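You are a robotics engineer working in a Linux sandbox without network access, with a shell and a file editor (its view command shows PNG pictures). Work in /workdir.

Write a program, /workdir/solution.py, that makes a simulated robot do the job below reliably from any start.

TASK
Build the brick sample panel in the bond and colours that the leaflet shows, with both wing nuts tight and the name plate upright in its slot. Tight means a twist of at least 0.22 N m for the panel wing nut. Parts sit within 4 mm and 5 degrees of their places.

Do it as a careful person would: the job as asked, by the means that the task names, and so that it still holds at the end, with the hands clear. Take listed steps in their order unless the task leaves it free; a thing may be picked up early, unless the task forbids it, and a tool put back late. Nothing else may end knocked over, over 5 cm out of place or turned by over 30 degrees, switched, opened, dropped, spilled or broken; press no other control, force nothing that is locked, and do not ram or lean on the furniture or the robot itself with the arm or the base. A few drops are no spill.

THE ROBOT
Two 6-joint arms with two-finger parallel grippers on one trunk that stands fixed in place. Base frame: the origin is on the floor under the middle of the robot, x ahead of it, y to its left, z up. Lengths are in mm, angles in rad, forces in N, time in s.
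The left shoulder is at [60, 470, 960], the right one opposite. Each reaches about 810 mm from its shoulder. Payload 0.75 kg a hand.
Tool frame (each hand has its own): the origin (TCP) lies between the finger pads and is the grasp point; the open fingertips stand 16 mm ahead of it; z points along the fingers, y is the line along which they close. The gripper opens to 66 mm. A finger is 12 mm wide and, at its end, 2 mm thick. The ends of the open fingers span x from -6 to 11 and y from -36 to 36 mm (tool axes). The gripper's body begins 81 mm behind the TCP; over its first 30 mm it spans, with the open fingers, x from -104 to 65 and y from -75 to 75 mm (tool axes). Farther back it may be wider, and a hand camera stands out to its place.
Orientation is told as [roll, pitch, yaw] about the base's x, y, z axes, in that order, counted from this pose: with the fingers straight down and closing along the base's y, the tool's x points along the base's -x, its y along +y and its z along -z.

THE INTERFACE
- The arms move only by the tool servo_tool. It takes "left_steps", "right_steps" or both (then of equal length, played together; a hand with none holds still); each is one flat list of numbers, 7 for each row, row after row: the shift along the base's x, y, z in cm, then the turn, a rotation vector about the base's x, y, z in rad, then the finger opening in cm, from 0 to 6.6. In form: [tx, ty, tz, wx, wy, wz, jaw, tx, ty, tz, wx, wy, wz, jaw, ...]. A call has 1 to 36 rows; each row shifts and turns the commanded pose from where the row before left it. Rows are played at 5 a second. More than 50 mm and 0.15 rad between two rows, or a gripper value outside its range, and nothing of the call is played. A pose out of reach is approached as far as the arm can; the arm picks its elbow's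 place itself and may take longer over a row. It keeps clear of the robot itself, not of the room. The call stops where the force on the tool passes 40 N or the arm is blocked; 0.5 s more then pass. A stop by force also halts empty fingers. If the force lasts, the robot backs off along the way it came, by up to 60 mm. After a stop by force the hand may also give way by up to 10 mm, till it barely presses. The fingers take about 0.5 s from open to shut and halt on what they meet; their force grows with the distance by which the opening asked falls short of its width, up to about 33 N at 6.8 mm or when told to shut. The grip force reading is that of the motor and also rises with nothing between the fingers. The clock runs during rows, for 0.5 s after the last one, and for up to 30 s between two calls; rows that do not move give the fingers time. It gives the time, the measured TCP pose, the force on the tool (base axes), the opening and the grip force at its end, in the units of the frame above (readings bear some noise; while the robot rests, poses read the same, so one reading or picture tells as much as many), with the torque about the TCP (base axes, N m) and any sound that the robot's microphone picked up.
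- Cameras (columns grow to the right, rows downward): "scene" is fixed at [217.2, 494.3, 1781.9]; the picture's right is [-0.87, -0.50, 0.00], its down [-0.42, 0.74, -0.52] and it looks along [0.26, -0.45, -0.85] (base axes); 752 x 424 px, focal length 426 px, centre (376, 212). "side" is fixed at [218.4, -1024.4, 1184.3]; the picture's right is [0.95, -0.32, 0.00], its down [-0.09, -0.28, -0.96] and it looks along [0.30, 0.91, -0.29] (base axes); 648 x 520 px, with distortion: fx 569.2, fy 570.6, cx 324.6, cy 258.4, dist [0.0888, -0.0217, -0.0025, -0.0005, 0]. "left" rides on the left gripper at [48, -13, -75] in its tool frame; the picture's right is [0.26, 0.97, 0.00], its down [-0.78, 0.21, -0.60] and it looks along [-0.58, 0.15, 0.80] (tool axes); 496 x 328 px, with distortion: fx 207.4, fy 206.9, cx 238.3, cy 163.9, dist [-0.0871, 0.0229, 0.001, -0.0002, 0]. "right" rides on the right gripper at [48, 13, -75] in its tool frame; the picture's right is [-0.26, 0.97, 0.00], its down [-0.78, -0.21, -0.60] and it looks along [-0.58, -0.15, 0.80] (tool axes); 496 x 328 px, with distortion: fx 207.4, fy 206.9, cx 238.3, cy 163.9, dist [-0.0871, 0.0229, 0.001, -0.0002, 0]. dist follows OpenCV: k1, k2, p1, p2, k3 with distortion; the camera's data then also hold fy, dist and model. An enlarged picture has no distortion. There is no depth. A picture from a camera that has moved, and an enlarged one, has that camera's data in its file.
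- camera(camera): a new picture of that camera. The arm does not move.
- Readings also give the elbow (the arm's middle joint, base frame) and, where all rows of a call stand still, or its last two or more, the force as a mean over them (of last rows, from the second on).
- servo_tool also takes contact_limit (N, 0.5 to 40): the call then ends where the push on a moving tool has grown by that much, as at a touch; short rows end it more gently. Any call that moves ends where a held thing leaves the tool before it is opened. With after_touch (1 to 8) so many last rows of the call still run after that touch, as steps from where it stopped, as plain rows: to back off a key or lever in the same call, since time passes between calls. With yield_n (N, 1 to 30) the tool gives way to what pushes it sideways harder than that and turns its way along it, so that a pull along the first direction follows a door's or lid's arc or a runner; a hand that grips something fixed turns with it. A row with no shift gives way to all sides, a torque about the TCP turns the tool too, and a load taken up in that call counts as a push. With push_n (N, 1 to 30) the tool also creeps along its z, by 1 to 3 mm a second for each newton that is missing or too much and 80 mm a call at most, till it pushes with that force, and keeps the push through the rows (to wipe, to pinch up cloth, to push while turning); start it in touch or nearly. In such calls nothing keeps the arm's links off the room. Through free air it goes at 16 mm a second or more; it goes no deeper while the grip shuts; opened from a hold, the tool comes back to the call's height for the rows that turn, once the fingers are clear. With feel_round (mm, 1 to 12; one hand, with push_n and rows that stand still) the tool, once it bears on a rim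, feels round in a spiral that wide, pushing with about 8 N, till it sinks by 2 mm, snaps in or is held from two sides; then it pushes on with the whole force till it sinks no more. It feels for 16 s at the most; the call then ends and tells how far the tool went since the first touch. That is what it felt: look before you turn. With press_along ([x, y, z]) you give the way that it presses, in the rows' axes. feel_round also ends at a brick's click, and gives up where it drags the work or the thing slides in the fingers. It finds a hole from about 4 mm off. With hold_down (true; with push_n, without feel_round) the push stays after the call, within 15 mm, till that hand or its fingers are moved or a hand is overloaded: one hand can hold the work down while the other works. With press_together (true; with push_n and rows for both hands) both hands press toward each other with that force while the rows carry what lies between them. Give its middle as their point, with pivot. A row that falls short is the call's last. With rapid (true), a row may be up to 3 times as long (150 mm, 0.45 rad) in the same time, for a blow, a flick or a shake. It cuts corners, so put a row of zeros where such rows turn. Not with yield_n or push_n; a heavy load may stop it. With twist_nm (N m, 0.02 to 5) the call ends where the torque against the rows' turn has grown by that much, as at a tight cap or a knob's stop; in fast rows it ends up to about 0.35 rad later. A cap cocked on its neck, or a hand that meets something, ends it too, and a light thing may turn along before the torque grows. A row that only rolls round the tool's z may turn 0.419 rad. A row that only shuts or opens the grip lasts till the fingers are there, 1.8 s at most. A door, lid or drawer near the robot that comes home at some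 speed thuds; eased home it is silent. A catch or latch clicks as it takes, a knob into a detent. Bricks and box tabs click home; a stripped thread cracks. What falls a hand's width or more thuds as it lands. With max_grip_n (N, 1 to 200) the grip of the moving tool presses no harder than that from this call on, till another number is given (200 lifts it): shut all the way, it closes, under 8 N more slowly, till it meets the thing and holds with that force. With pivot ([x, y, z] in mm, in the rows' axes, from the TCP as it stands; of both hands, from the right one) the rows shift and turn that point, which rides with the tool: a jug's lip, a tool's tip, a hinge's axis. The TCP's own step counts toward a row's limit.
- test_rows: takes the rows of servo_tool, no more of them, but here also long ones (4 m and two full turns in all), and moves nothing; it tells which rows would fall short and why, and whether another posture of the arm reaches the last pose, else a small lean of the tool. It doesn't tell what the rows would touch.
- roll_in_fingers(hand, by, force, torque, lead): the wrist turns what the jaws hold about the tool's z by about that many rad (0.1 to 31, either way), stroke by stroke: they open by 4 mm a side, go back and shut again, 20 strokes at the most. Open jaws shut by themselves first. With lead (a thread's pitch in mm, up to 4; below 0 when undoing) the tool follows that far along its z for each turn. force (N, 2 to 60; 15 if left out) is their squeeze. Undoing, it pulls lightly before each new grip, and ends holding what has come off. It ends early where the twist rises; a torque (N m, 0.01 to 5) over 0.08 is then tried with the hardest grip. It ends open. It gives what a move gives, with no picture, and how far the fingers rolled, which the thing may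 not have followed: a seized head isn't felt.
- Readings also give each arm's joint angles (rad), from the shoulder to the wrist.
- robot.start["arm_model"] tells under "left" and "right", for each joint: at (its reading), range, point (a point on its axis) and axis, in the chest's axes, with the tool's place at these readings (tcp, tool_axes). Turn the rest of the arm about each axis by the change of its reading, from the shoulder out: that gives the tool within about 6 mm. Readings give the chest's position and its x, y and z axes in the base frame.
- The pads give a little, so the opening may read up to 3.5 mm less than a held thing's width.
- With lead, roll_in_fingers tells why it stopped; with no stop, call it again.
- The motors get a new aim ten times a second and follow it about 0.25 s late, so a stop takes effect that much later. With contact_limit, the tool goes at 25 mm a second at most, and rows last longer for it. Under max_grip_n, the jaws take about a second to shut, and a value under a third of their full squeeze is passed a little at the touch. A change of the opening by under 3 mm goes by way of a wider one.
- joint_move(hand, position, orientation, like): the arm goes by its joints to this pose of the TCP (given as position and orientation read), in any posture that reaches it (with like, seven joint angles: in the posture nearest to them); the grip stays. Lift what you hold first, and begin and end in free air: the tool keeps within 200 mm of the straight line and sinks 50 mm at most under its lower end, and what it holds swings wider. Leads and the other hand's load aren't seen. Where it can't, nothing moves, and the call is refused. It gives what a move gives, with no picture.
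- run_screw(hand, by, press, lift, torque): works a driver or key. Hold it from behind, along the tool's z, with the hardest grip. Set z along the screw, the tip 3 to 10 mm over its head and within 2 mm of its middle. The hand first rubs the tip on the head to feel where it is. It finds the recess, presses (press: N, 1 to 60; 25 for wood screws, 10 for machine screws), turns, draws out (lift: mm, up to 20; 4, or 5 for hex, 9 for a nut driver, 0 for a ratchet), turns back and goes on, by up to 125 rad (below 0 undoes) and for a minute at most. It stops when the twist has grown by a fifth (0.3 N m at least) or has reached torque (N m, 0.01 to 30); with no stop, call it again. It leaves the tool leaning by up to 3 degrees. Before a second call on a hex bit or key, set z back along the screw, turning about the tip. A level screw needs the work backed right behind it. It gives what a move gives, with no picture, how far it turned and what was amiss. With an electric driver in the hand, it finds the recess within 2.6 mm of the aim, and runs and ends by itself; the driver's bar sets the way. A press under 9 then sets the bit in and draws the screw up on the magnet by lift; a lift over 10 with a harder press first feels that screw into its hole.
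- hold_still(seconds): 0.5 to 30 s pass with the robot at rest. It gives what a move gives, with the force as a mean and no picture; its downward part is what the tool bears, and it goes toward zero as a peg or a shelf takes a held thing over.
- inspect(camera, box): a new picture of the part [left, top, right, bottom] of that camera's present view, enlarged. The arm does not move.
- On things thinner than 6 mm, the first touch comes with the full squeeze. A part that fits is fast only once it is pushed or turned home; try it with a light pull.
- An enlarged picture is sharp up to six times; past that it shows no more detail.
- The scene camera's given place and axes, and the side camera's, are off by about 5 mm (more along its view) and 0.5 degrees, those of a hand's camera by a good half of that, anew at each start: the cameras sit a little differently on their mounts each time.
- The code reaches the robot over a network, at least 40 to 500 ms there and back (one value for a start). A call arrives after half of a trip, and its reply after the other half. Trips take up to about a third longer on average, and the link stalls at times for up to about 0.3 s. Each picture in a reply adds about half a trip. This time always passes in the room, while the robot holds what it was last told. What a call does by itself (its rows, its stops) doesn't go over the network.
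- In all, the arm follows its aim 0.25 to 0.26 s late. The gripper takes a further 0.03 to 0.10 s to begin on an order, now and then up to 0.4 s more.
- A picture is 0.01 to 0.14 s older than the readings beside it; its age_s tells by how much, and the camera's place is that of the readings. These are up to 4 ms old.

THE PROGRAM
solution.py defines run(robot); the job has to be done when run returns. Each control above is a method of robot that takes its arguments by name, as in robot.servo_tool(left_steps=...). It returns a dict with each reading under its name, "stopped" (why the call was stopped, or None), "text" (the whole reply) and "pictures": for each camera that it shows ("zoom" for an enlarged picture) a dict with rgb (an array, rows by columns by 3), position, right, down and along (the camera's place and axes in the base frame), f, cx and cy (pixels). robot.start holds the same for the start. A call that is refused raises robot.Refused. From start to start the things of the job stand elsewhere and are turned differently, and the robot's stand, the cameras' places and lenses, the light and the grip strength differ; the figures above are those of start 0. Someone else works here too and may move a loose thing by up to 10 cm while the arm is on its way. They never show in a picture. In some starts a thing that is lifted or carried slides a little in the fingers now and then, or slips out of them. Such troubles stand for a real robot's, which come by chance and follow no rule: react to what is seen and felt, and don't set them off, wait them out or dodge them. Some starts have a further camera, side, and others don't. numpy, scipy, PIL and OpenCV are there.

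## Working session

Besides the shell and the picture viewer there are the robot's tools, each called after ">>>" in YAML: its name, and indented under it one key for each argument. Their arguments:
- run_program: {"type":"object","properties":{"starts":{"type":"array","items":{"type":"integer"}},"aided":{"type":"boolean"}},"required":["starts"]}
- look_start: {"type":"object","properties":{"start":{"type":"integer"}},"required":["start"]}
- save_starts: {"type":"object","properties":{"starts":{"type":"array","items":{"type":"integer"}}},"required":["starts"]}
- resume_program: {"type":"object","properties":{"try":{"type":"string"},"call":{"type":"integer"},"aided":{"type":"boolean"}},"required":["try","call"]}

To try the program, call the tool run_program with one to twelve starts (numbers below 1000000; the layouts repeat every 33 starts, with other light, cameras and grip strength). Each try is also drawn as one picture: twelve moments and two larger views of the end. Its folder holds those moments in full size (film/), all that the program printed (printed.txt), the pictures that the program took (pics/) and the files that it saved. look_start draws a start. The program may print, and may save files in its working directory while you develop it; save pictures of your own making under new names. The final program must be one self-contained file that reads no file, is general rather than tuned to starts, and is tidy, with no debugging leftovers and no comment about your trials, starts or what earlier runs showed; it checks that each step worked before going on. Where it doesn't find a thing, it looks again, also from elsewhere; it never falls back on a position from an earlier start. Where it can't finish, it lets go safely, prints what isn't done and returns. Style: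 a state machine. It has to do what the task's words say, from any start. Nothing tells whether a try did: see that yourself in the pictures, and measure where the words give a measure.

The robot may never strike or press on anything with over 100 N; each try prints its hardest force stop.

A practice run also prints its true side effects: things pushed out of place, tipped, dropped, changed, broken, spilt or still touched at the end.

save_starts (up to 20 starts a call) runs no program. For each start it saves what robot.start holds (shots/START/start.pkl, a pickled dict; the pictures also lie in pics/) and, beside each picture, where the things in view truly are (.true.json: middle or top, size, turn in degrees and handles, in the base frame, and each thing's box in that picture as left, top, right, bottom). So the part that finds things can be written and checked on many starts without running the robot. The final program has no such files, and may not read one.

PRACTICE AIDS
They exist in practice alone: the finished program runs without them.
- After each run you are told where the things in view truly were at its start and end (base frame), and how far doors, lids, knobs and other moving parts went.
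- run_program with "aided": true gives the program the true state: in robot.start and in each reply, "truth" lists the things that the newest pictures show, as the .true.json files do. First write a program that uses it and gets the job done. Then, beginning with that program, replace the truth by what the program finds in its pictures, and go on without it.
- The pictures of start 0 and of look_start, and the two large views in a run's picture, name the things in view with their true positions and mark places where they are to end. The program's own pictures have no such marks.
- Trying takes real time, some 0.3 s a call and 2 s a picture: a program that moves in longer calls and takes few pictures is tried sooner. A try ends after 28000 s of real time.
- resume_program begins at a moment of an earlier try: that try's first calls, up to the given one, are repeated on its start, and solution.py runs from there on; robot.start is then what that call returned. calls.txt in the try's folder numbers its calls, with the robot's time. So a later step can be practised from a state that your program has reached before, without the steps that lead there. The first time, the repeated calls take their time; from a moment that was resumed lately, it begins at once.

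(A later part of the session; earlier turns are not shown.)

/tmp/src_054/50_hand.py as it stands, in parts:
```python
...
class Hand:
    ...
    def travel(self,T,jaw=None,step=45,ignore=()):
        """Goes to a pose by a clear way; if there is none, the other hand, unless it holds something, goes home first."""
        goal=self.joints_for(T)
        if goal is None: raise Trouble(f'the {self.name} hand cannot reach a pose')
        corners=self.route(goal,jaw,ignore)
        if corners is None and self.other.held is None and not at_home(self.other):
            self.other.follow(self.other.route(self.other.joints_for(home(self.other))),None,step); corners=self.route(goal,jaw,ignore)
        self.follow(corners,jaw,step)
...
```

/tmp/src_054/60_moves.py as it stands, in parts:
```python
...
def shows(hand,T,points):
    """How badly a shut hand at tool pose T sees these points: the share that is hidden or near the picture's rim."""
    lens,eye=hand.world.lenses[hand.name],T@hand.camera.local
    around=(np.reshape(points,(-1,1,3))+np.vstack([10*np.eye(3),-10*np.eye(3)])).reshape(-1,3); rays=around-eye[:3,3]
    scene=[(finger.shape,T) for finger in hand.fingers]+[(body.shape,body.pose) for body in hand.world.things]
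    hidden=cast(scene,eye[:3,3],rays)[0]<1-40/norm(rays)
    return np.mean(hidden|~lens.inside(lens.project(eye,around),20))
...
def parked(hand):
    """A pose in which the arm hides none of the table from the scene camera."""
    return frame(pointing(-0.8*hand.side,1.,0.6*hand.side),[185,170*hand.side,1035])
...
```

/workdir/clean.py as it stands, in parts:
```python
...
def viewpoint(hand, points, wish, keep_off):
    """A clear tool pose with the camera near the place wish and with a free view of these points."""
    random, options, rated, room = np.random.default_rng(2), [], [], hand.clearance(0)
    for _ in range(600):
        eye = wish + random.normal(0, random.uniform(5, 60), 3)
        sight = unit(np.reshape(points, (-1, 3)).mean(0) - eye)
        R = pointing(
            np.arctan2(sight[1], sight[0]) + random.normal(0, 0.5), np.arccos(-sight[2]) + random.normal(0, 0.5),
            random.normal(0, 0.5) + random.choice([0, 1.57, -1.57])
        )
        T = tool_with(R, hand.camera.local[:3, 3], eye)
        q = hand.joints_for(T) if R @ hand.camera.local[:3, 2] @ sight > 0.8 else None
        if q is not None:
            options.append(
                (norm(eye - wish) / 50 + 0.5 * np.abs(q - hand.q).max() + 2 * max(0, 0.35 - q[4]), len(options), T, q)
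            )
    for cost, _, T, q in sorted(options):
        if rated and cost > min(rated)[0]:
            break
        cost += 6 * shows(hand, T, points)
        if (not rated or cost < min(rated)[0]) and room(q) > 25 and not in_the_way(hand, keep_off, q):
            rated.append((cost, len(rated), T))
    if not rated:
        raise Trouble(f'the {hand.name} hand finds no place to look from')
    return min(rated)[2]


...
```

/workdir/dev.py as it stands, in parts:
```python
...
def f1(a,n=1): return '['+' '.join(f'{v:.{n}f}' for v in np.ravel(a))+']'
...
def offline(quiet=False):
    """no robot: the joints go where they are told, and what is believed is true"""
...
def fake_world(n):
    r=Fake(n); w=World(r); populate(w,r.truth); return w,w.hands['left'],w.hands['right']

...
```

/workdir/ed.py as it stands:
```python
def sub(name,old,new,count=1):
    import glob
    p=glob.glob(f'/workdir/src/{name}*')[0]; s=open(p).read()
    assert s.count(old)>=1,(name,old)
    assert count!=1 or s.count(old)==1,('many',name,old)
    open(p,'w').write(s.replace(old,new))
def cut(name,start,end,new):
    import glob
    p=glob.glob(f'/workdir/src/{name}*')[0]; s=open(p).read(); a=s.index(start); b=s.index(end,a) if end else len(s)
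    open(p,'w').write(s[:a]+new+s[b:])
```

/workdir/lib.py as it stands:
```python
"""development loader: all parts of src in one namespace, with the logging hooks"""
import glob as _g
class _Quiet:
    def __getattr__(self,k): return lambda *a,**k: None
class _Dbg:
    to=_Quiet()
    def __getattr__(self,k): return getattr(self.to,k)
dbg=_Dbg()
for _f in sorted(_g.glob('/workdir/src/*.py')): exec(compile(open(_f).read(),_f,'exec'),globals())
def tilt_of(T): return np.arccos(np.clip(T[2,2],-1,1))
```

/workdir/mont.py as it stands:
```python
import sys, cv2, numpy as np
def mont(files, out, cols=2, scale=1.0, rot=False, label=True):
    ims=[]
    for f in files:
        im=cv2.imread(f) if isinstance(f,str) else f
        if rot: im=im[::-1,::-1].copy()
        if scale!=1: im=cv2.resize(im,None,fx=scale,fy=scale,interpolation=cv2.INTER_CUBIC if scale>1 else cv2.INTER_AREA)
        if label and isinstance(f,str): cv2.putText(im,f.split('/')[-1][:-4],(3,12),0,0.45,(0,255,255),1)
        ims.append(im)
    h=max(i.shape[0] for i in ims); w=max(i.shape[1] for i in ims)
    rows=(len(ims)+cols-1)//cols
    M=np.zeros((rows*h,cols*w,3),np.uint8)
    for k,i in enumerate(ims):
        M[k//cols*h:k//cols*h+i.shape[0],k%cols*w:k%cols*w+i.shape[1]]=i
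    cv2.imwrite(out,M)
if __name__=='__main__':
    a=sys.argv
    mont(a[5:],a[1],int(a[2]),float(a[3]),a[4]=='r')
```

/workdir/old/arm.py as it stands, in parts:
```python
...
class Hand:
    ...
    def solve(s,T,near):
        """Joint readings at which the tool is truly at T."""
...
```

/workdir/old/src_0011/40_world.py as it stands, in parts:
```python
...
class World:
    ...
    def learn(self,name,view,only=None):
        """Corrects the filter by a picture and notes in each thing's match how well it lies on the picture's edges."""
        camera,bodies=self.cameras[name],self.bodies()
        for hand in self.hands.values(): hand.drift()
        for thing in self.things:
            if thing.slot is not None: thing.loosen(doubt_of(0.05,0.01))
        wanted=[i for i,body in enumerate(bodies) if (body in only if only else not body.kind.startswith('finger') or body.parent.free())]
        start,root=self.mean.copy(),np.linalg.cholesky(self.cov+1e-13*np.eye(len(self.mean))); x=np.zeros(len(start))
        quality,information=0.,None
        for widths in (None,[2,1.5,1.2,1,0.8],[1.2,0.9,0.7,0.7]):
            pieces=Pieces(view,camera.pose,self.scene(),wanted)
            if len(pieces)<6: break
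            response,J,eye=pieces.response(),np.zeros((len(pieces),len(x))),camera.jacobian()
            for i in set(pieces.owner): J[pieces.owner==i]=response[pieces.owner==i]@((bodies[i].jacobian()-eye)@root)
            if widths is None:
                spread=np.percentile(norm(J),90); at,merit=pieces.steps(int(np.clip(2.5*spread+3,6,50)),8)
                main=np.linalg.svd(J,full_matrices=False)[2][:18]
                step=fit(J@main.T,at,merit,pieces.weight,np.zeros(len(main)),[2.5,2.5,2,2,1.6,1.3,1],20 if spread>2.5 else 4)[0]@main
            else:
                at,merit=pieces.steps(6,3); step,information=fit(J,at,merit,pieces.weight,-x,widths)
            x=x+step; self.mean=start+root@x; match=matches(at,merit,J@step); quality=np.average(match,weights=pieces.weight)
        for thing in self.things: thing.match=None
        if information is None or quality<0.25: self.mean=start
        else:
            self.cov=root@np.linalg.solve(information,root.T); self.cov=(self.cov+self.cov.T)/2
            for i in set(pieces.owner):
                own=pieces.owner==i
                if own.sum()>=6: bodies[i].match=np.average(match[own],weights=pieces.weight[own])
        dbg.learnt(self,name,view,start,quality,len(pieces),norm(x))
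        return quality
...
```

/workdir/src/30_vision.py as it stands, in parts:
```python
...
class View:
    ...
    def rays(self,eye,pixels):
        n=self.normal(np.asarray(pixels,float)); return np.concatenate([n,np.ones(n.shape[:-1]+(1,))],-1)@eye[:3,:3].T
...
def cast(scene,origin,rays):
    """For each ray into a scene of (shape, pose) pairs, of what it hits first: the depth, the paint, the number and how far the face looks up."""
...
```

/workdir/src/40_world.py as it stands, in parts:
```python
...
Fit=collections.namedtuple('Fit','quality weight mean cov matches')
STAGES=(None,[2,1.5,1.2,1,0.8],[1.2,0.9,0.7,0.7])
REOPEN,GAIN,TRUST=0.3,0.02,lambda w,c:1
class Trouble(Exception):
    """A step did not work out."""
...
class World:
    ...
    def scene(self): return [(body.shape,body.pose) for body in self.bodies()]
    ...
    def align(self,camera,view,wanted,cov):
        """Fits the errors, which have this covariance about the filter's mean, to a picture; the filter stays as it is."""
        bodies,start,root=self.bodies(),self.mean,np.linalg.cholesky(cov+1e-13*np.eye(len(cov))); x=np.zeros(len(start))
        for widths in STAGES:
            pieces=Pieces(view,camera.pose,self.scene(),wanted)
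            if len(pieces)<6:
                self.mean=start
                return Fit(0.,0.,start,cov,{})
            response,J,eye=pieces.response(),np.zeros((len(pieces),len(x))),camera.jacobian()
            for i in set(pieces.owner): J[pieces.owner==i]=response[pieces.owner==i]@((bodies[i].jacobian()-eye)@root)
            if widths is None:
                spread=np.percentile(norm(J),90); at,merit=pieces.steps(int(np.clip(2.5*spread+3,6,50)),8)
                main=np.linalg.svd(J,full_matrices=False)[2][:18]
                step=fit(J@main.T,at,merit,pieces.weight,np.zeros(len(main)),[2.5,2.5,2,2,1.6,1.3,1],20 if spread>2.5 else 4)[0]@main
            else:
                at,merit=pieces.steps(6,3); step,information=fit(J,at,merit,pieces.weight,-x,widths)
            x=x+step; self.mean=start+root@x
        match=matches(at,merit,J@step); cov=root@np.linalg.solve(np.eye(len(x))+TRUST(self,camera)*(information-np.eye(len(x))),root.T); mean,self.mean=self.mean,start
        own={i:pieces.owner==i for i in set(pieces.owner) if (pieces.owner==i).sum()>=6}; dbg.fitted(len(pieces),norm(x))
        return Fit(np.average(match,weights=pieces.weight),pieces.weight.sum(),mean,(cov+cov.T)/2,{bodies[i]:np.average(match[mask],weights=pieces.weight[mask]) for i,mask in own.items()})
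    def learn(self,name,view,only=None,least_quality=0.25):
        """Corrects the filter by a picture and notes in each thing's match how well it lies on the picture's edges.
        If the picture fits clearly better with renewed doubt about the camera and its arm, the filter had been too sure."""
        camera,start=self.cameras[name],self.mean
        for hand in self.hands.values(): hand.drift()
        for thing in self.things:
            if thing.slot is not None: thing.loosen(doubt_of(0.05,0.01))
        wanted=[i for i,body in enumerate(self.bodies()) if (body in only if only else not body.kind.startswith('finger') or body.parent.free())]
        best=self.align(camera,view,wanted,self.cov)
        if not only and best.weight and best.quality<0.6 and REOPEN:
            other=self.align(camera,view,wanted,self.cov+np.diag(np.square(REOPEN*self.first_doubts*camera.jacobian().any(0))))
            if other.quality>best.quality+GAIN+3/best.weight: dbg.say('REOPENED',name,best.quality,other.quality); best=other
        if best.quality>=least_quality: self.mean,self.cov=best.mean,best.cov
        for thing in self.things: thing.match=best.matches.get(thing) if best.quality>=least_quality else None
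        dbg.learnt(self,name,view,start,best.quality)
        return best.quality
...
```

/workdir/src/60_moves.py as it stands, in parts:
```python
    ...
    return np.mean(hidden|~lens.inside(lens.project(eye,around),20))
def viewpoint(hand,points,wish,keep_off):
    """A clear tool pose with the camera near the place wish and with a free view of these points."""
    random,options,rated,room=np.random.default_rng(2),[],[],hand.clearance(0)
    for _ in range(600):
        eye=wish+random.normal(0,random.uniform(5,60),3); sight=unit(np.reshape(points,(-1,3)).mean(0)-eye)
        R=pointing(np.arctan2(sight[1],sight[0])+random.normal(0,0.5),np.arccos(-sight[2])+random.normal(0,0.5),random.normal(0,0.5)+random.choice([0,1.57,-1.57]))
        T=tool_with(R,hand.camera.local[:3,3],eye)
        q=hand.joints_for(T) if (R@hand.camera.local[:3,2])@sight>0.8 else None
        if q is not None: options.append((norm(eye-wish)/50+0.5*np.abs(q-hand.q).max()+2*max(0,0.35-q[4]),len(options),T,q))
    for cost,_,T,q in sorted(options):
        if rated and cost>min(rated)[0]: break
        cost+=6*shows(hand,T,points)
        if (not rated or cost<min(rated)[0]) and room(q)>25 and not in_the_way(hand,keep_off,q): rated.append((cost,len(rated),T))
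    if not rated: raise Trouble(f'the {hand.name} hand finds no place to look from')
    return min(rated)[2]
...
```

```bash
cd /workdir && python3 - <<'E'
from ed import *
sub('40',"STAGES=(None,[2,1.5,1.2,1,0.8],[1.2,0.9,0.7,0.7])\nREOPEN,GAIN,TRUST=0.3,0.02,lambda w,c:1\n","")
sub('40',"for widths in STAGES:","for widths in (None,[2,1.5,1.2,1,0.8],[1.2,0.9,0.7,0.7]):")
sub('40',"np.linalg.solve(np.eye(len(x))+TRUST(self,camera)*(information-np.eye(len(x))),root.T)","np.linalg.solve(information,root.T)")
sub('40',"best.quality<0.6 and REOPEN:","best.quality<0.6:")
sub('40',"np.square(REOPEN*self","np.square(0.3*self")
sub('40',"best.quality+GAIN+3","best.quality+0.02+3")
E
ls runs | tail -22; ls t2*.py t1*.py; grep -l "spot(" t*.py; for r in runs/05[1-4]*; do echo $r; grep -nE "found|doubtful|missing|look . " $r/log.txt | head -32 | cut -c1-150; done | tail -75
```

```text
042_start14
042_start17
042_start4
042_start5
042_start6
042_start8
042_start9
043_start14
044_start34
045_start34
046_start34
047_start34
048_start38
049_start37
050_start20
051_start21
052_start22
053_start23
054_start24
054_start25
054_start26
054_start27
t1.py
t10.py
t11.py
t12.py
t13.py
t14.py
t15.py
t16.py
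t17.py
t2.py
t20.py
t21.py
t22.py
t23.py
t24.py
t25.py
t26.py
t27.py
t28.py
t29.py
26:#8 10s look 3 scene q0.62 n1301 x2.8
27:#10 46s look 4 left q0.62 n291 x1.5 hand[-1.2 2.6 0.9][0.2 0.6 -0.0]
28:#10 46s doubtful
29:#12 49s look 5 left q0.58 n310 x1.2 hand[-0.8 -1.3 0.3][-0.3 0.0 -0.0]
30:#12 49s doubtful
31:#14 54s look 6 right q0.56 n389 x2.0 hand[0.2 0.0 2.8][2.3 1.6 -0.4]
32:#14 54s doubtful
33:#16 58s look 7 right q0.43 n261 x1.4 hand[-1.1 -1.3 -1.6][-0.3 -0.1 0.0]
34:#16 58s doubtful
runs/054_start26
2:#0 0s look 0 left q0.71 n29 x1.3 hand[0.0 0.0 0.0][0.0 0.0 0.0]
3:#1 1s look 1 right q0.67 n35 x2.1 hand[0.0 0.0 0.0][0.0 0.0 0.0]
5:#8 10s look 2 scene q0.45 n11 x1.0
6:#8 10s doubtful
7:#8 10s found base [618.6 1.7 740.0] 0.01 92.55
8:#8 10s found leaflet [647.1 -315.9 740.0] -1.75 17.2
9:#8 10s found rail [344.0 -8.1 740.0] 0.51 28.22
10:#8 10s found rail [461.9 -6.7 740.0] -1.62 23.76
11:#8 10s found rail [532.0 -34.8 740.0] -0.18 22.87
12:#8 10s found rail [408.5 1.3 740.0] -0.09 26.11
13:#8 10s found full red [391.6 373.6 740.0] 5.77 31.32
14:#8 10s found full brown [450.1 355.0 740.0] -0.47 18.56
15:#8 10s found full brown [339.1 378.6 740.0] 0.76 15.1
16:#8 10s found full brown [418.4 -356.6 740.0] 7.51 11.94
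17:#8 10s found full brown [469.8 -363.1 740.0] -0.72 11.2
18:#8 10s found full buff [353.6 -350.5 740.0] -0.21 11.21
19:#8 10s found half red [526.3 308.0 740.0] -8.13 16.6
20:#8 10s found half red [713.6 291.9 740.0] -7.81 14.6
21:#8 10s found half buff [522.7 -321.6 740.0] -0.18 6.99
22:#8 10s found half buff [592.9 -346.3 740.0] 15.01 6.1
23:#8 10s found plate [638.5 336.6 740.0] -0.1 7.8
24:#8 10s found nut [604.3 -452.1 740.0] -8.92 8.03
25:#8 10s found nut [536.5 455.3 740.0] -8.47 10.71
26:#8 10s look 3 scene q0.56 n1354 x1.0
27:#10 46s look 4 left q0.52 n325 x2.9 hand[-4.3 -1.9 7.5][-1.0 0.2 -0.9]
28:#10 46s doubtful ('full brown', '0.23', 'brown')
29:#12 52s look 5 left q0.51 n239 x1.8 hand[1.7 1.3 -1.4][-0.2 0.1 -0.0]
30:#12 52s doubtful ('full brown', '0.26', 'brown') ('nut', '0.16', 'grey')
31:#14 64s look 6 right q0.55 n386 x2.0 hand[0.7 2.4 2.5][3.2 1.6 -2.2]
32:#14 64s doubtful ('full brown', '0.20', 'brown')
33:#16 77s look 7 right q0.48 n171 x1.8 hand[-1.8 -0.3 -1.4][0.0 0.5 0.3]
34:#16 77s doubtful
runs/054_start27
2:#0 0s look 0 left q0.74 n32 x1.6 hand[0.0 0.0 0.0][0.0 0.0 0.0]
3:#1 1s look 1 right q0.64 n28 x1.9 hand[0.0 0.0 0.0][0.0 0.0 0.0]
5:#8 10s look 2 scene q0.76 n11 x0.9
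6:#8 10s doubtful
7:#8 10s found base [622.6 -12.6 740.0] -0.68 74.98
8:#8 10s found leaflet [671.3 -339.2 740.0] 5.12 15.63
9:#8 10s found rail [457.8 -49.3 740.0] -2.6 21.42
10:#8 10s found rail [522.7 16.7 740.0] 3.05 22.24
11:#8 10s found full brown [458.5 -396.0 740.0] 2.16 12.21
12:#8 10s found full brown [397.2 -393.0 740.0] -0.52 9.38
13:#8 10s found full brown [464.2 340.5 740.0] -1.78 11.56
14:#8 10s found full red [502.5 278.8 740.0] -29.65 9.11
15:#8 10s found full buff [344.6 -393.1 740.0] 4.97 6.62
16:#8 10s found half red [616.8 329.1 740.0] -4.04 9.42
17:#8 10s found half buff [579.0 -316.5 740.0] 3.37 5.4
18:#8 10s found half buff [513.5 -338.7 740.0] -6.97 5.14
19:#8 10s found half red [414.2 329.0 740.0] -5.35 3.56
20:#8 10s found nut [516.2 -448.0 740.0] -0.37 6.39
21:#8 10s found nut [584.9 427.2 740.0] 21.44 7.17
22:#8 10s look 3 scene q0.53 n878 x1.6
23:#10 45s look 4 left q0.55 n224 x2.1 hand[-1.7 3.8 -4.9][-3.7 2.4 4.2]
24:#10 45s doubtful
25:#10 45s found plate [633.8 324.4 740.0] 0.11 4.93
26:#10 45s look 5 left q0.71 n12 x0.3 hand[-0.0 -0.0 0.0][0.0 -0.0 -0.0]
27:#12 58s look 6 left q0.54 n266 x1.4 hand[-0.5 -1.4 -0.9][0.1 0.1 -0.1]
28:#12 58s doubtful
29:#14 70s look 7 right q0.56 n280 x2.3 hand[-3.1 -0.4 -4.4][2.7 3.8 -4.3]
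30:#14 70s doubtful ('full brown', '0.20', 'brown')
31:#14 70s found rail [398.6 13.7 740.0] -1.26 15.33
32:#14 70s found rail [347.5 -37.6 740.0] -1.66 18.65
33:#14 70s look 8 right q0.70 n76 x0.2 hand[-0.3 0.3 -0.1][-0.1 -0.0 -0.0]
34:#16 87s look 9 right q0.46 n173 x1.5 hand[-0.9 -0.7 -0.2][0.8 0.2 0.2]
```

```bash
cd /workdir && cat show.py; python3 show.py 054_start27 "[3,4,6,7]" 2 1.0 e; cat t23.py | head -30; for f in t2?.py t1?.py; do echo $f $(head -c 150 $f | tr '\n' ' '); done
```

```text
"""show.py run idx cols scale [flags: e edges, b black, g gain, f flip hand pictures] [out]"""
import sys
from dev import *
from mont import mont
a=sys.argv; fl=a[5] if len(a)>5 else ''
N=len(glob.glob(rundir(a[1])+"/shot*.pkl")); idx=range(N) if a[2]=="all" else eval(a[2]); ims=[]
for i in idx:
    c=load(a[1],i); v=c['view']; im=draw(v,c['eye'],[(shape_of(k),T) for k,T in c['scene']],float(a[4])*(1 if c['cam'] in SIDE else 496/v.size[0]),'e' in fl,min(2.5,130/v.rgb.mean()) if 'g' in fl else 1,'b' in fl)
    if c['cam'] in SIDE and c['eye'][2,1]>0.3: im=im[::-1,::-1].copy()
    cv2.putText(im,f"{i} {c['cam']} {c['tag']}",(3,14),0,0.5,(0,255,255),1); ims.append(im[:int(340*float(a[4]))] if 0 else im)
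mont(ims,a[6] if len(a)>6 else 'v/a.png',int(a[3]))
from dev import *
for n in sorted(map(int,os.listdir('shots')))[:30]:
    s=pickle.load(open(f'shots/{n}/start.pkl','rb')); out=[]
    for name in SIDE:
        T=frame(Rotation.from_euler('xyz',s[name+'_orientation']).as_matrix()@DOWN,s[name+'_position']); v=View(s['pictures'][name])
        d=difference(camera_mount(SIDE[name]),inverse(T)@v.told); out+=[f1(d[:3]),f1(d[3:]/DEG),f1(v.f),f1(v.centre),v.size]
    print(n,*out)
t20.py from dev import __pycache__ build.py clean.py dev.py ed.py f1.txt fork.py fr.py kp.py lg lib.py mont.py o1.txt o2.txt off.py old ov p.prof pics rec.py replay.py rp.py rr.py rs.py runs shots show.py sol_full.py sol_panel.py solution.py src start0 t1.py t10.py t11.py t12.py t13.py t14.py t15.py t16.py t17.py t2.py t20.py t21.py t22.py t23.py t24.py t25.py t26.py t27.py t28.py t29.py t3.py t30.py t4.py t5.py t6.py t7.py t8.py t9.py truths.py v from truths import T as TR run='054_start26' def true_scene(c): out=[]; base=[P for k,P in c['scene'] if k=='base'][0]; G=place(
t21.py from dev import __pycache__ build.py clean.py dev.py ed.py f1.txt fork.py fr.py kp.py lg lib.py mont.py o1.txt o2.txt off.py old ov p.prof pics rec.py replay.py rp.py rr.py rs.py runs shots show.py sol_full.py sol_panel.py solution.py src start0 t1.py t10.py t11.py t12.py t13.py t14.py t15.py t16.py t17.py t2.py t20.py t21.py t22.py t23.py t24.py t25.py t26.py t27.py t28.py t29.py t3.py t30.py t4.py t5.py t6.py t7.py t8.py t9.py truths.py v from scipy.optimize import least_squares res=pickle.load(open('/tmp/res26.pkl','rb')) w=pickle.load(open('runs/054_start26/state0045
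t22.py from dev import __pycache__ build.py clean.py dev.py ed.py f1.txt fork.py fr.py kp.py lg lib.py mont.py o1.txt o2.txt off.py old ov p.prof pics rec.py replay.py rp.py rr.py rs.py runs shots show.py sol_full.py sol_panel.py solution.py src start0 t1.py t10.py t11.py t12.py t13.py t14.py t15.py t16.py t17.py t2.py t20.py t21.py t22.py t23.py t24.py t25.py t26.py t27.py t28.py t29.py t3.py t30.py t4.py t5.py t6.py t7.py t8.py t9.py truths.py v sig=np.r_[doubt_of(1,0.08),ARM_DOUBT,doubt_of(2.7,0.28)] for name in SIDE: X=[] for d in sorted(glob.glob('runs/04[4-9]*')+glob.
t23.py from dev import __pycache__ build.py clean.py dev.py ed.py f1.txt fork.py fr.py kp.py lg lib.py mont.py o1.txt o2.txt off.py old ov p.prof pics rec.py replay.py rp.py rr.py rs.py runs shots show.py sol_full.py sol_panel.py solution.py src start0 t1.py t10.py t11.py t12.py t13.py t14.py t15.py t16.py t17.py t2.py t20.py t21.py t22.py t23.py t24.py t25.py t26.py t27.py t28.py t29.py t3.py t30.py t4.py t5.py t6.py t7.py t8.py t9.py truths.py v for n in sorted(map(int,os.listdir('shots')))[:30]: s=pickle.load(open(f'shots/{n}/start.pkl','rb')); out=[] for name in SID
t24.py import os; os.environ['OMP_NUM_THREADS']='1' from replay import __pycache__ build.py clean.py dev.py ed.py f1.txt fork.py fr.py kp.py lg lib.py mont.py o1.txt o2.txt off.py old ov p.prof pics rec.py replay.py rp.py rr.py rs.py runs shots show.py sol_full.py sol_panel.py solution.py src start0 t1.py t10.py t11.py t12.py t13.py t14.py t15.py t16.py t17.py t2.py t20.py t21.py t22.py t23.py t24.py t25.py t26.py t27.py t28.py t29.py t3.py t30.py t4.py t5.py t6.py t7.py t8.py t9.py truths.py v import multiprocessing as mp def one(run): exec(open('/tmp/nofing.py').read(),li
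t25.py from replay import __pycache__ build.py clean.py dev.py ed.py f1.txt fork.py fr.py kp.py lg lib.py mont.py o1.txt o2.txt off.py old ov p.prof pics rec.py replay.py rp.py rr.py rs.py runs shots show.py sol_full.py sol_panel.py solution.py src start0 t1.py t10.py t11.py t12.py t13.py t14.py t15.py t16.py t17.py t2.py t20.py t21.py t22.py t23.py t24.py t25.py t26.py t27.py t28.py t29.py t3.py t30.py t4.py t5.py t6.py t7.py t8.py t9.py truths.py v M=pickle.load(open('/tmp/mounts.pkl','rb')); rows=[] for run in ('050','053','054_start24'): row=[] for name in SIDE: bes
t26.py from replay import __pycache__ build.py clean.py dev.py ed.py f1.txt fork.py fr.py kp.py lg lib.py mont.py o1.txt o2.txt off.py old ov p.prof pics rec.py replay.py rp.py rr.py rs.py runs shots show.py sol_full.py sol_panel.py solution.py src start0 t1.py t10.py t11.py t12.py t13.py t14.py t15.py t16.py t17.py t2.py t20.py t21.py t22.py t23.py t24.py t25.py t26.py t27.py t28.py t29.py t3.py t30.py t4.py t5.py t6.py t7.py t8.py t9.py truths.py v M=pickle.load(open('/tmp/mounts.pkl','rb')); data=[]; keys=[] for run in ('050','052','053','054_start24','054_start25','054_star
t27.py from replay import __pycache__ build.py clean.py dev.py ed.py f1.txt fork.py fr.py kp.py lg lib.py mont.py o1.txt o2.txt off.py old ov p.prof pics rec.py replay.py rp.py rr.py rs.py runs shots show.py sol_full.py sol_panel.py solution.py src start0 t1.py t10.py t11.py t12.py t13.py t14.py t15.py t16.py t17.py t2.py t20.py t21.py t22.py t23.py t24.py t25.py t26.py t27.py t28.py t29.py t3.py t30.py t4.py t5.py t6.py t7.py t8.py t9.py truths.py v D=collections.defaultdict(list); pic=0 for run in RUNS: if run=='054_start26': continue n=len(glob.glob(rundir(run)+'/sho
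t28.py from dev import __pycache__ build.py clean.py dev.py ed.py f1.txt fork.py fr.py kp.py lg lib.py mont.py o1.txt o2.txt off.py old ov p.prof pics rec.py replay.py rp.py rr.py rs.py runs shots show.py sol_full.py sol_panel.py solution.py src start0 t1.py t10.py t11.py t12.py t13.py t14.py t15.py t16.py t17.py t2.py t20.py t21.py t22.py t23.py t24.py t25.py t26.py t27.py t28.py t29.py t3.py t30.py t4.py t5.py t6.py t7.py t8.py t9.py truths.py v D=pickle.load(open('/tmp/edges.pkl','rb')); L=np.log(D['prof']+10); names=list(COLOURS) T=lambda l:np.stack([l.mean(-1),l[...,0]-l[.
t29.py from dev import __pycache__ build.py clean.py dev.py ed.py f1.txt fork.py fr.py kp.py lg lib.py mont.py o1.txt o2.txt off.py old ov p.prof pics rec.py replay.py rp.py rr.py rs.py runs shots show.py sol_full.py sol_panel.py solution.py src start0 t1.py t10.py t11.py t12.py t13.py t14.py t15.py t16.py t17.py t2.py t20.py t21.py t22.py t23.py t24.py t25.py t26.py t27.py t28.py t29.py t3.py t30.py t4.py t5.py t6.py t7.py t8.py t9.py truths.py v from scipy.optimize import minimize D=pickle.load(open('/tmp/edges.pkl','rb')); rng=np.random.default_rng(0) s=(rng.random(len(D['up
t10.py from dev import __pycache__ build.py clean.py dev.py ed.py f1.txt fork.py fr.py kp.py lg lib.py mont.py o1.txt o2.txt off.py old ov p.prof pics rec.py replay.py rp.py rr.py rs.py runs shots show.py sol_full.py sol_panel.py solution.py src start0 t1.py t10.py t11.py t12.py t13.py t14.py t15.py t16.py t17.py t2.py t20.py t21.py t22.py t23.py t24.py t25.py t26.py t27.py t28.py t29.py t3.py t30.py t4.py t5.py t6.py t7.py t8.py t9.py truths.py v import sys def panel(w): for st in panel_steps(w): t=loose(w,[st.kind])[0]; t.put(st.seat(),doubt_of(0.3,0.1),w.base) fo
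t11.py from dev import __pycache__ build.py clean.py dev.py ed.py f1.txt fork.py fr.py kp.py lg lib.py mont.py o1.txt o2.txt off.py old ov p.prof pics rec.py replay.py rp.py rr.py rs.py runs shots show.py sol_full.py sol_panel.py solution.py src start0 t1.py t10.py t11.py t12.py t13.py t14.py t15.py t16.py t17.py t2.py t20.py t21.py t22.py t23.py t24.py t25.py t26.py t27.py t28.py t29.py t3.py t30.py t4.py t5.py t6.py t7.py t8.py t9.py truths.py v import sys from mont import mont exec(open('t5.py').read().split("dbg.to=Q()")[0].split("from mont import mont")[1]); dbg.to=Q(); db
t12.py from dev import __pycache__ build.py clean.py dev.py ed.py f1.txt fork.py fr.py kp.py lg lib.py mont.py o1.txt o2.txt off.py old ov p.prof pics rec.py replay.py rp.py rr.py rs.py runs shots show.py sol_full.py sol_panel.py solution.py src start0 t1.py t10.py t11.py t12.py t13.py t14.py t15.py t16.py t17.py t2.py t20.py t21.py t22.py t23.py t24.py t25.py t26.py t27.py t28.py t29.py t3.py t30.py t4.py t5.py t6.py t7.py t8.py t9.py truths.py v import sys offline(True) w=pickle.load(open(glob.glob('runs/048*/state0322.pkl')[0],'rb')); L=w.hands['left'] rail=[t for t in loose
t13.py from dev import __pycache__ build.py clean.py dev.py ed.py f1.txt fork.py fr.py kp.py lg lib.py mont.py o1.txt o2.txt off.py old ov p.prof pics rec.py replay.py rp.py rr.py rs.py runs shots show.py sol_full.py sol_panel.py solution.py src start0 t1.py t10.py t11.py t12.py t13.py t14.py t15.py t16.py t17.py t2.py t20.py t21.py t22.py t23.py t24.py t25.py t26.py t27.py t28.py t29.py t3.py t30.py t4.py t5.py t6.py t7.py t8.py t9.py truths.py v import cProfile,pstats offline(True) w,L,R=fake_world(5) def go(): for st in list(panel_steps(w))[:9]: t=time.time(); st
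t14.py from dev import __pycache__ build.py clean.py dev.py ed.py f1.txt fork.py fr.py kp.py lg lib.py mont.py o1.txt o2.txt off.py old ov p.prof pics rec.py replay.py rp.py rr.py rs.py runs shots show.py sol_full.py sol_panel.py solution.py src start0 t1.py t10.py t11.py t12.py t13.py t14.py t15.py t16.py t17.py t2.py t20.py t21.py t22.py t23.py t24.py t25.py t26.py t27.py t28.py t29.py t3.py t30.py t4.py t5.py t6.py t7.py t8.py t9.py truths.py v import sys for i in map(int,sys.argv[1:]): d=load('048',i); sc=[(shape_of(k),T) for k,T in d['scene']]; out=[] for n,(k,T) i
t15.py from dev import __pycache__ build.py clean.py dev.py ed.py f1.txt fork.py fr.py kp.py lg lib.py mont.py o1.txt o2.txt off.py old ov p.prof pics rec.py replay.py rp.py rr.py rs.py runs shots show.py sol_full.py sol_panel.py solution.py src start0 t1.py t10.py t11.py t12.py t13.py t14.py t15.py t16.py t17.py t2.py t20.py t21.py t22.py t23.py t24.py t25.py t26.py t27.py t28.py t29.py t3.py t30.py t4.py t5.py t6.py t7.py t8.py t9.py truths.py v import sys offline(True); say=[] dbg.to.say=lambda *a: say.append(' '.join(str(f1(x,0) if isinstance(x,np.ndarray) else round(x,1) i
t16.py from dev import __pycache__ build.py clean.py dev.py ed.py f1.txt fork.py fr.py kp.py lg lib.py mont.py o1.txt o2.txt off.py old ov p.prof pics rec.py replay.py rp.py rr.py rs.py runs shots show.py sol_full.py sol_panel.py solution.py src start0 t1.py t10.py t11.py t12.py t13.py t14.py t15.py t16.py t17.py t2.py t20.py t21.py t22.py t23.py t24.py t25.py t26.py t27.py t28.py t29.py t3.py t30.py t4.py t5.py t6.py t7.py t8.py t9.py truths.py v offline(True) for n in (0,16,3): w,L,R=fake_world(n) for h in (L,R): w.readings=dict(w.readings); q=np.array(h.readi
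t17.py from dev import __pycache__ build.py clean.py dev.py ed.py f1.txt fork.py fr.py kp.py lg lib.py mont.py o1.txt o2.txt off.py old ov p.prof pics rec.py replay.py rp.py rr.py rs.py runs shots show.py sol_full.py sol_panel.py solution.py src start0 t1.py t10.py t11.py t12.py t13.py t14.py t15.py t16.py t17.py t2.py t20.py t21.py t22.py t23.py t24.py t25.py t26.py t27.py t28.py t29.py t3.py t30.py t4.py t5.py t6.py t7.py t8.py t9.py truths.py v import sys,io,contextlib offline(True) def spin(s): s.hand.play(s.arc(SWING)); s.hand.play(s.arc(-SWING)); s.part.put(s.seat(),d
```

View /workdir/v/a.png

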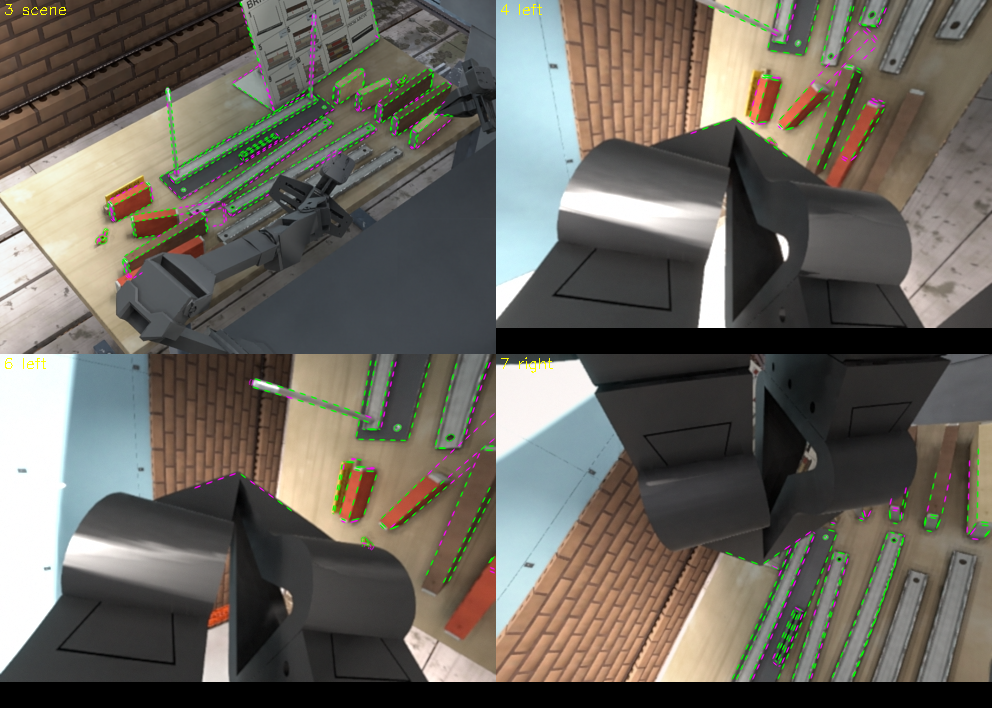

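```bash
cd /workdir && cat replay.py; grep -nE "found|doubtful|missing|look [0-9]+ |STATE" runs/054_start27/log.txt | sed -n 34,48p | cut -c1-150
```

```text
"""estimation-only replay of logged shots"""
from dev import *
import sys,re
RUNS=['050','051','052','053','054_start24','054_start25','054_start26','054_start27']
ARM=('limb','gripper','finger -','finger +')
def pic(v): return dict(rgb=v.rgb,f=v.f[0],fy=v.f[1],cx=v.centre[0]+0.5,cy=v.centre[1]+0.5,dist=v.distortion,along=v.told[:3,2],down=v.told[:3,1],position=v.told[:3,3])
class R0: pass
class Count:
    def __init__(s): s.n=0
    def say(s,*a): s.n+=a[0]=='REOPENED'
    def __getattr__(s,k): return lambda *a,**k:None
def replay(run,upto=999,verbose=False,hook=None):
    dbg.to=Count()
    n=min(upto,len(glob.glob(rundir(run)+'/shot*.pkl'))); first=[load(run,i) for i in range(3)]
    r=R0(); r.start=dict(first[0]['r'],pictures={c['cam']:pic(c['view']) for c in first}); w=World(r); out=[]; prev=0; last=[]; mine=[]; was=[]
    for i in range(n):
        c=load(run,i); w.readings=dict(c['r'],time=i); name=c['cam']
        if name=='side': continue
        grips=[P for k,P in c['scene'] if k=='gripper']; logged=[(k,P) for k,P in c['scene'] if k not in ARM][2:]
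        for h,G in zip(w.hands.values(),grips): h.load=c['load'][h.name]; h.jaw=h.gap if h.gap>0.5 else 0
        if i<2: w.learn(name,c['view'],w.hands[name].fingers); continue
        if i==2: continue
        if c['n']==prev and i<12: continue
        prev=c['n']
        if i==3:
            text=open(rundir(run)+'/log.txt').read().split(' look 3 ')[0]
            for k,xyz,yaw in re.findall(r'found ([a-z ]+) \[(.*)\] (\S+)',text):
                mine+=take_in(w,k,'plate in holder' if k=='plate' else k,place(*map(float,xyz.split()),float(yaw)*DEG),name,c['view'])
            last=logged; was=[None]*len(mine); assert [t.kind for t in mine]==[k for k,_ in logged]
        B=[P for k,P in logged if k=='base'][0]; B0=[P for k,P in last if k=='base'][0]
        new,now,left=[],[],list(range(len(last)))
        for j,(k,P) in enumerate(logged):
            same=[a for a in left if last[a][0]==k]
            a=j if [x for x,_ in last]==[x for x,_ in logged] else min(same,key=lambda a:norm(last[a][1][:3,3]-P[:3,3]),default=None)
            if a is not None and [x for x,_ in last]!=[x for x,_ in logged] and norm(last[a][1][:3,3]-P[:3,3])>15: a=None
            holder=None
            for h,G in zip(w.hands.values(),grips):
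                if h.load and k.split()[0] in MASS and MASS[k.split()[0]]==h.load:
                    at=apply(inverse(P)@G,FINGERTIP-4*EZ); sh=shape_of(k)
                    if ((at>sh.low-6)&(at<sh.high+6)).all(): holder=h,G
            t=mine[a] if a is not None else Body(w,k,w.base.pose@inverse(B)@P,lying(2,1,P))
            if a is not None:
                left.remove(a)
                if holder:
                    if was[a] is not holder[0]: t.put(holder[0].pose@inverse(holder[1])@P,doubt_of(1.5,1.2),holder[0])
                    else: t.loosen(doubt_of(0.7,0.5))
                elif was[a] is not None or norm(difference(inverse(B0)@last[a][1],inverse(B)@P)*np.repeat([1,40],3))>7:
                    t.put(w.base.pose@inverse(B)@P,doubt_of((1.5,1.5,0.7),(0.3,2,0.5)),w.base if P[2,3]>744 else None)
            new.append(t); now.append(holder and holder[0])
        mine,last,was=new,logged,now; w.things=w.things[:2]+mine
        h=w.hands.get(name); before=h and inverse(w.base.pose)@h.pose
        if hook: hook(w,i,c)
        q=w.learn(name,c['view'],least_quality=0.38 if h and i<10 else 0.25)
        if h:
            d=difference(before,inverse(w.base.pose)@h.pose); d[:3]-=0; out.append((i,name=='left',q,norm(d[:3]),norm(d[3:])/DEG,dbg.to.n)); dbg.to.n=0
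            if verbose: print(i,name,f'q{q:.2f}',f1(d[:3]),f1(d[3:]/DEG),'R'*int(out[-1][5]))
    return w,np.array(out)
def params(w):
    for h in w.hands.values():
        m=w.mean; a=m[h.slot]/DEG
        print('  ',h.name[0],'stand',f1(m[h.stand.slot][:3]),f1(m[h.stand.slot][3:]/DEG,2),'off',f1(a[:6]),'give',f1(a[6:11],2),'play',f1(a[11:14],2),'cam',f1(m[h.camera.slot][:3]),f1(m[h.camera.slot][3:]/DEG,2))
def summary(run,o):
    e,l=o[o[:,0]<10],o[o[:,0]>=10]
    return f'{run:12s} early q {e[:,2].mean():.3f} | later q {l[:,2].mean():.3f} min {l[:,2].min():.2f} shift {l[:,3].mean():.2f} max {l[:,3].max():.1f} turn {l[:,4].mean():.2f} reopened {o[:,5].sum():.0f}'
if __name__=='__main__':
    t=time.time(); w,o=replay(sys.argv[1],int(sys.argv[2]),True); params(w); print(summary(sys.argv[1],o),time.time()-t)
34:#16 87s look 9 right q0.46 n173 x1.5 hand[-0.9 -0.7 -0.2][0.8 0.2 0.2]
35:#16 87s doubtful ('full brown', '0.16', 'brown')
36:#18 94s look 10 right q0.57 n438 x1.6 hand[0.5 -0.1 -0.1][-0.0 -0.1 -0.1]
37:#18 94s doubtful
38:#20 102s look 11 left q0.59 n326 x1.7 hand[-0.8 2.5 1.0][0.3 0.3 0.1]
39:#20 102s doubtful ('full red', '0.02', 'table')
40:#20 102s missing {'full brown': 1, 'full red': 1}
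41:#20 102s STATE choose the full brown slip 1 of course 1
42:#20 102s STATE fetch the full brown slip 1 of course 1
46:#22 112s look 12 left q0.36 n159 x2.4 hand[-0.1 -0.1 1.6][-0.2 -0.0 0.2]
49:#23 112s look 13 scene q0.52 n333 x1.6
67:#23 112s STATE recover the full brown slip 1 of course 1
68:#23 112s STATE survey the full brown slip 1 of course 1
69:#29 123s look 14 scene q0.53 n907 x1.2
70:#29 123s doubtful
```

```bash
cd /workdir && python3 show.py 054_start27 "[0,1,9,10,11,12]" 3 0.8 e
```

```text
(no output)
```

View /workdir/v/a.png

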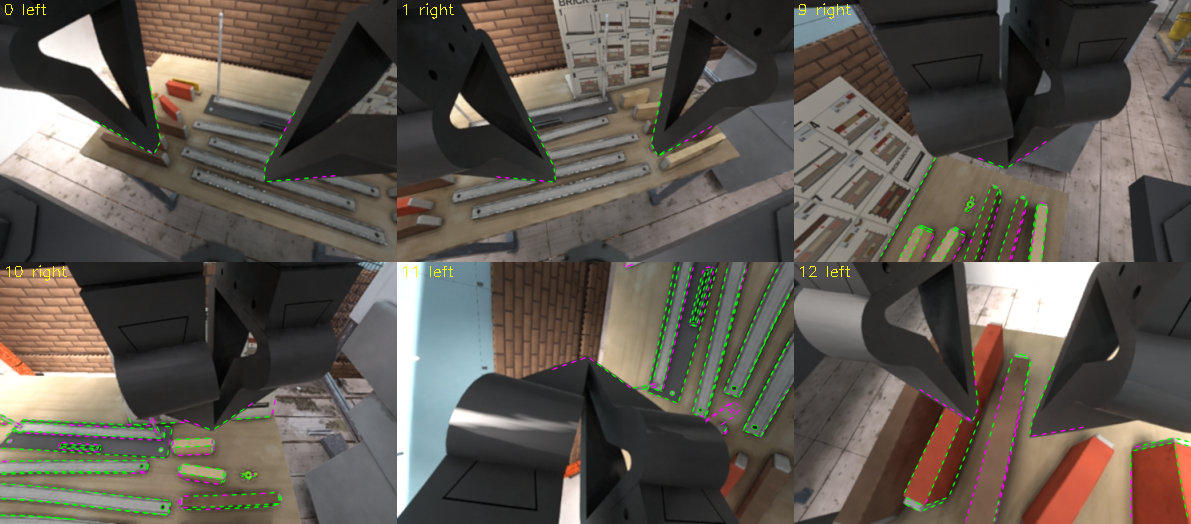

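```bash
cd /workdir && python3 - <<'E'
from ed import *
sub('60',"def viewpoint(hand,points,wish,keep_off):\n    \"\"\"A clear tool pose with the camera near the place wish and with a free view of these points.\"\"\"",
"def viewpoint(hand,points,wish,keep_off,care=1):\n    \"\"\"A clear tool pose with the camera near the place wish and with a free view of these points; care weighs the view more.\"\"\"")
sub('60',"for _ in range(600):","for _ in range(600*care):")
sub('60',"cost+=6*shows(hand,T,points)","cost+=6*care*shows(hand,T,points)")
E
cat > t31.py <<'E'
from dev import *
from mont import mont
offline(True)
w,L,R=fake_world(int(__import__('sys').argv[1]))
for h in (R,L): h.travel(parked(h),0)
ims=[]
for name,x,y in (('left',440,350),('left',620,290),('right',560,-120),('right',440,-370),('right',600,-370),('left',460,50)):
    h=w.hands[name]; t=time.time(); points=[[x+dx,y+dy,TABLE_Z+30] for dx in (-130,0,130) for dy in (-130,0,130)]
    T=viewpoint(h,points,[min(x-110,420),0.9*y,1150],[],4); t0=dbg.to.t; h.travel(T,0); print(name,x,y,shows(h,T,points),T[:3,3],f'{time.time()-t:.1f}',dbg.to.t-t0,f1(h.q,2))
    v=w.lenses[name]; px=np.mgrid[0:v.size[1]:2,0:v.size[0]:2][::-1].reshape(2,-1).T; eye=h.camera.pose
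    _,k,_,up=cast(w.scene(),eye[:3,3],v.rays(eye,px)); a=TINTS[k]+SHADE*(1-np.clip(up,0,1))[:,None]; g=a[:,0]-(a[:,1]-a[:,2])/3
    im=np.clip(np.exp(np.column_stack([g-a[:,2],g,g+a[:,1]])),0,255).astype(np.uint8).reshape(len(range(0,v.size[1],2)),-1,3); ims.append(cv2.resize(im,None,fx=1.6,fy=1.6))
mont(ims,'v/a.png',3)
E
OMP_NUM_THREADS=1 python3 t31.py 3
```

```text
left 440 350 0.16666666666666666 [ 414.15  337.4  1151.32] 5.1 4.699999999999999 [0.18 -0.28 1.70 0.38 1.18 0.87]
left 620 290 0.1111111111111111 [ 511.46  264.97 1159.13] 5.3 1.5 [0.23 0.05 1.40 0.57 1.07 0.70]
right 560 -120 0.2222222222222222 [ 474.   -159.61 1099.16] 2.9 4.699999999999999 [0.58 0.35 1.00 0.16 1.46 1.15]
right 440 -370 0.12962962962962962 [ 319.97 -257.13 1097.28] 4.9 2.5 [0.58 -0.10 1.58 0.18 1.63 0.17]
right 600 -370 0.35185185185185186 [ 470.98 -338.5  1098.26] 5.3 1.6999999999999993 [0.31 0.25 1.11 -0.01 1.76 0.03]
left 460 50 0.2222222222222222 [ 400.89   54.13 1085.95] 2.6 2.1000000000000014 [0.89 0.22 1.31 -0.03 1.00 1.57]
```

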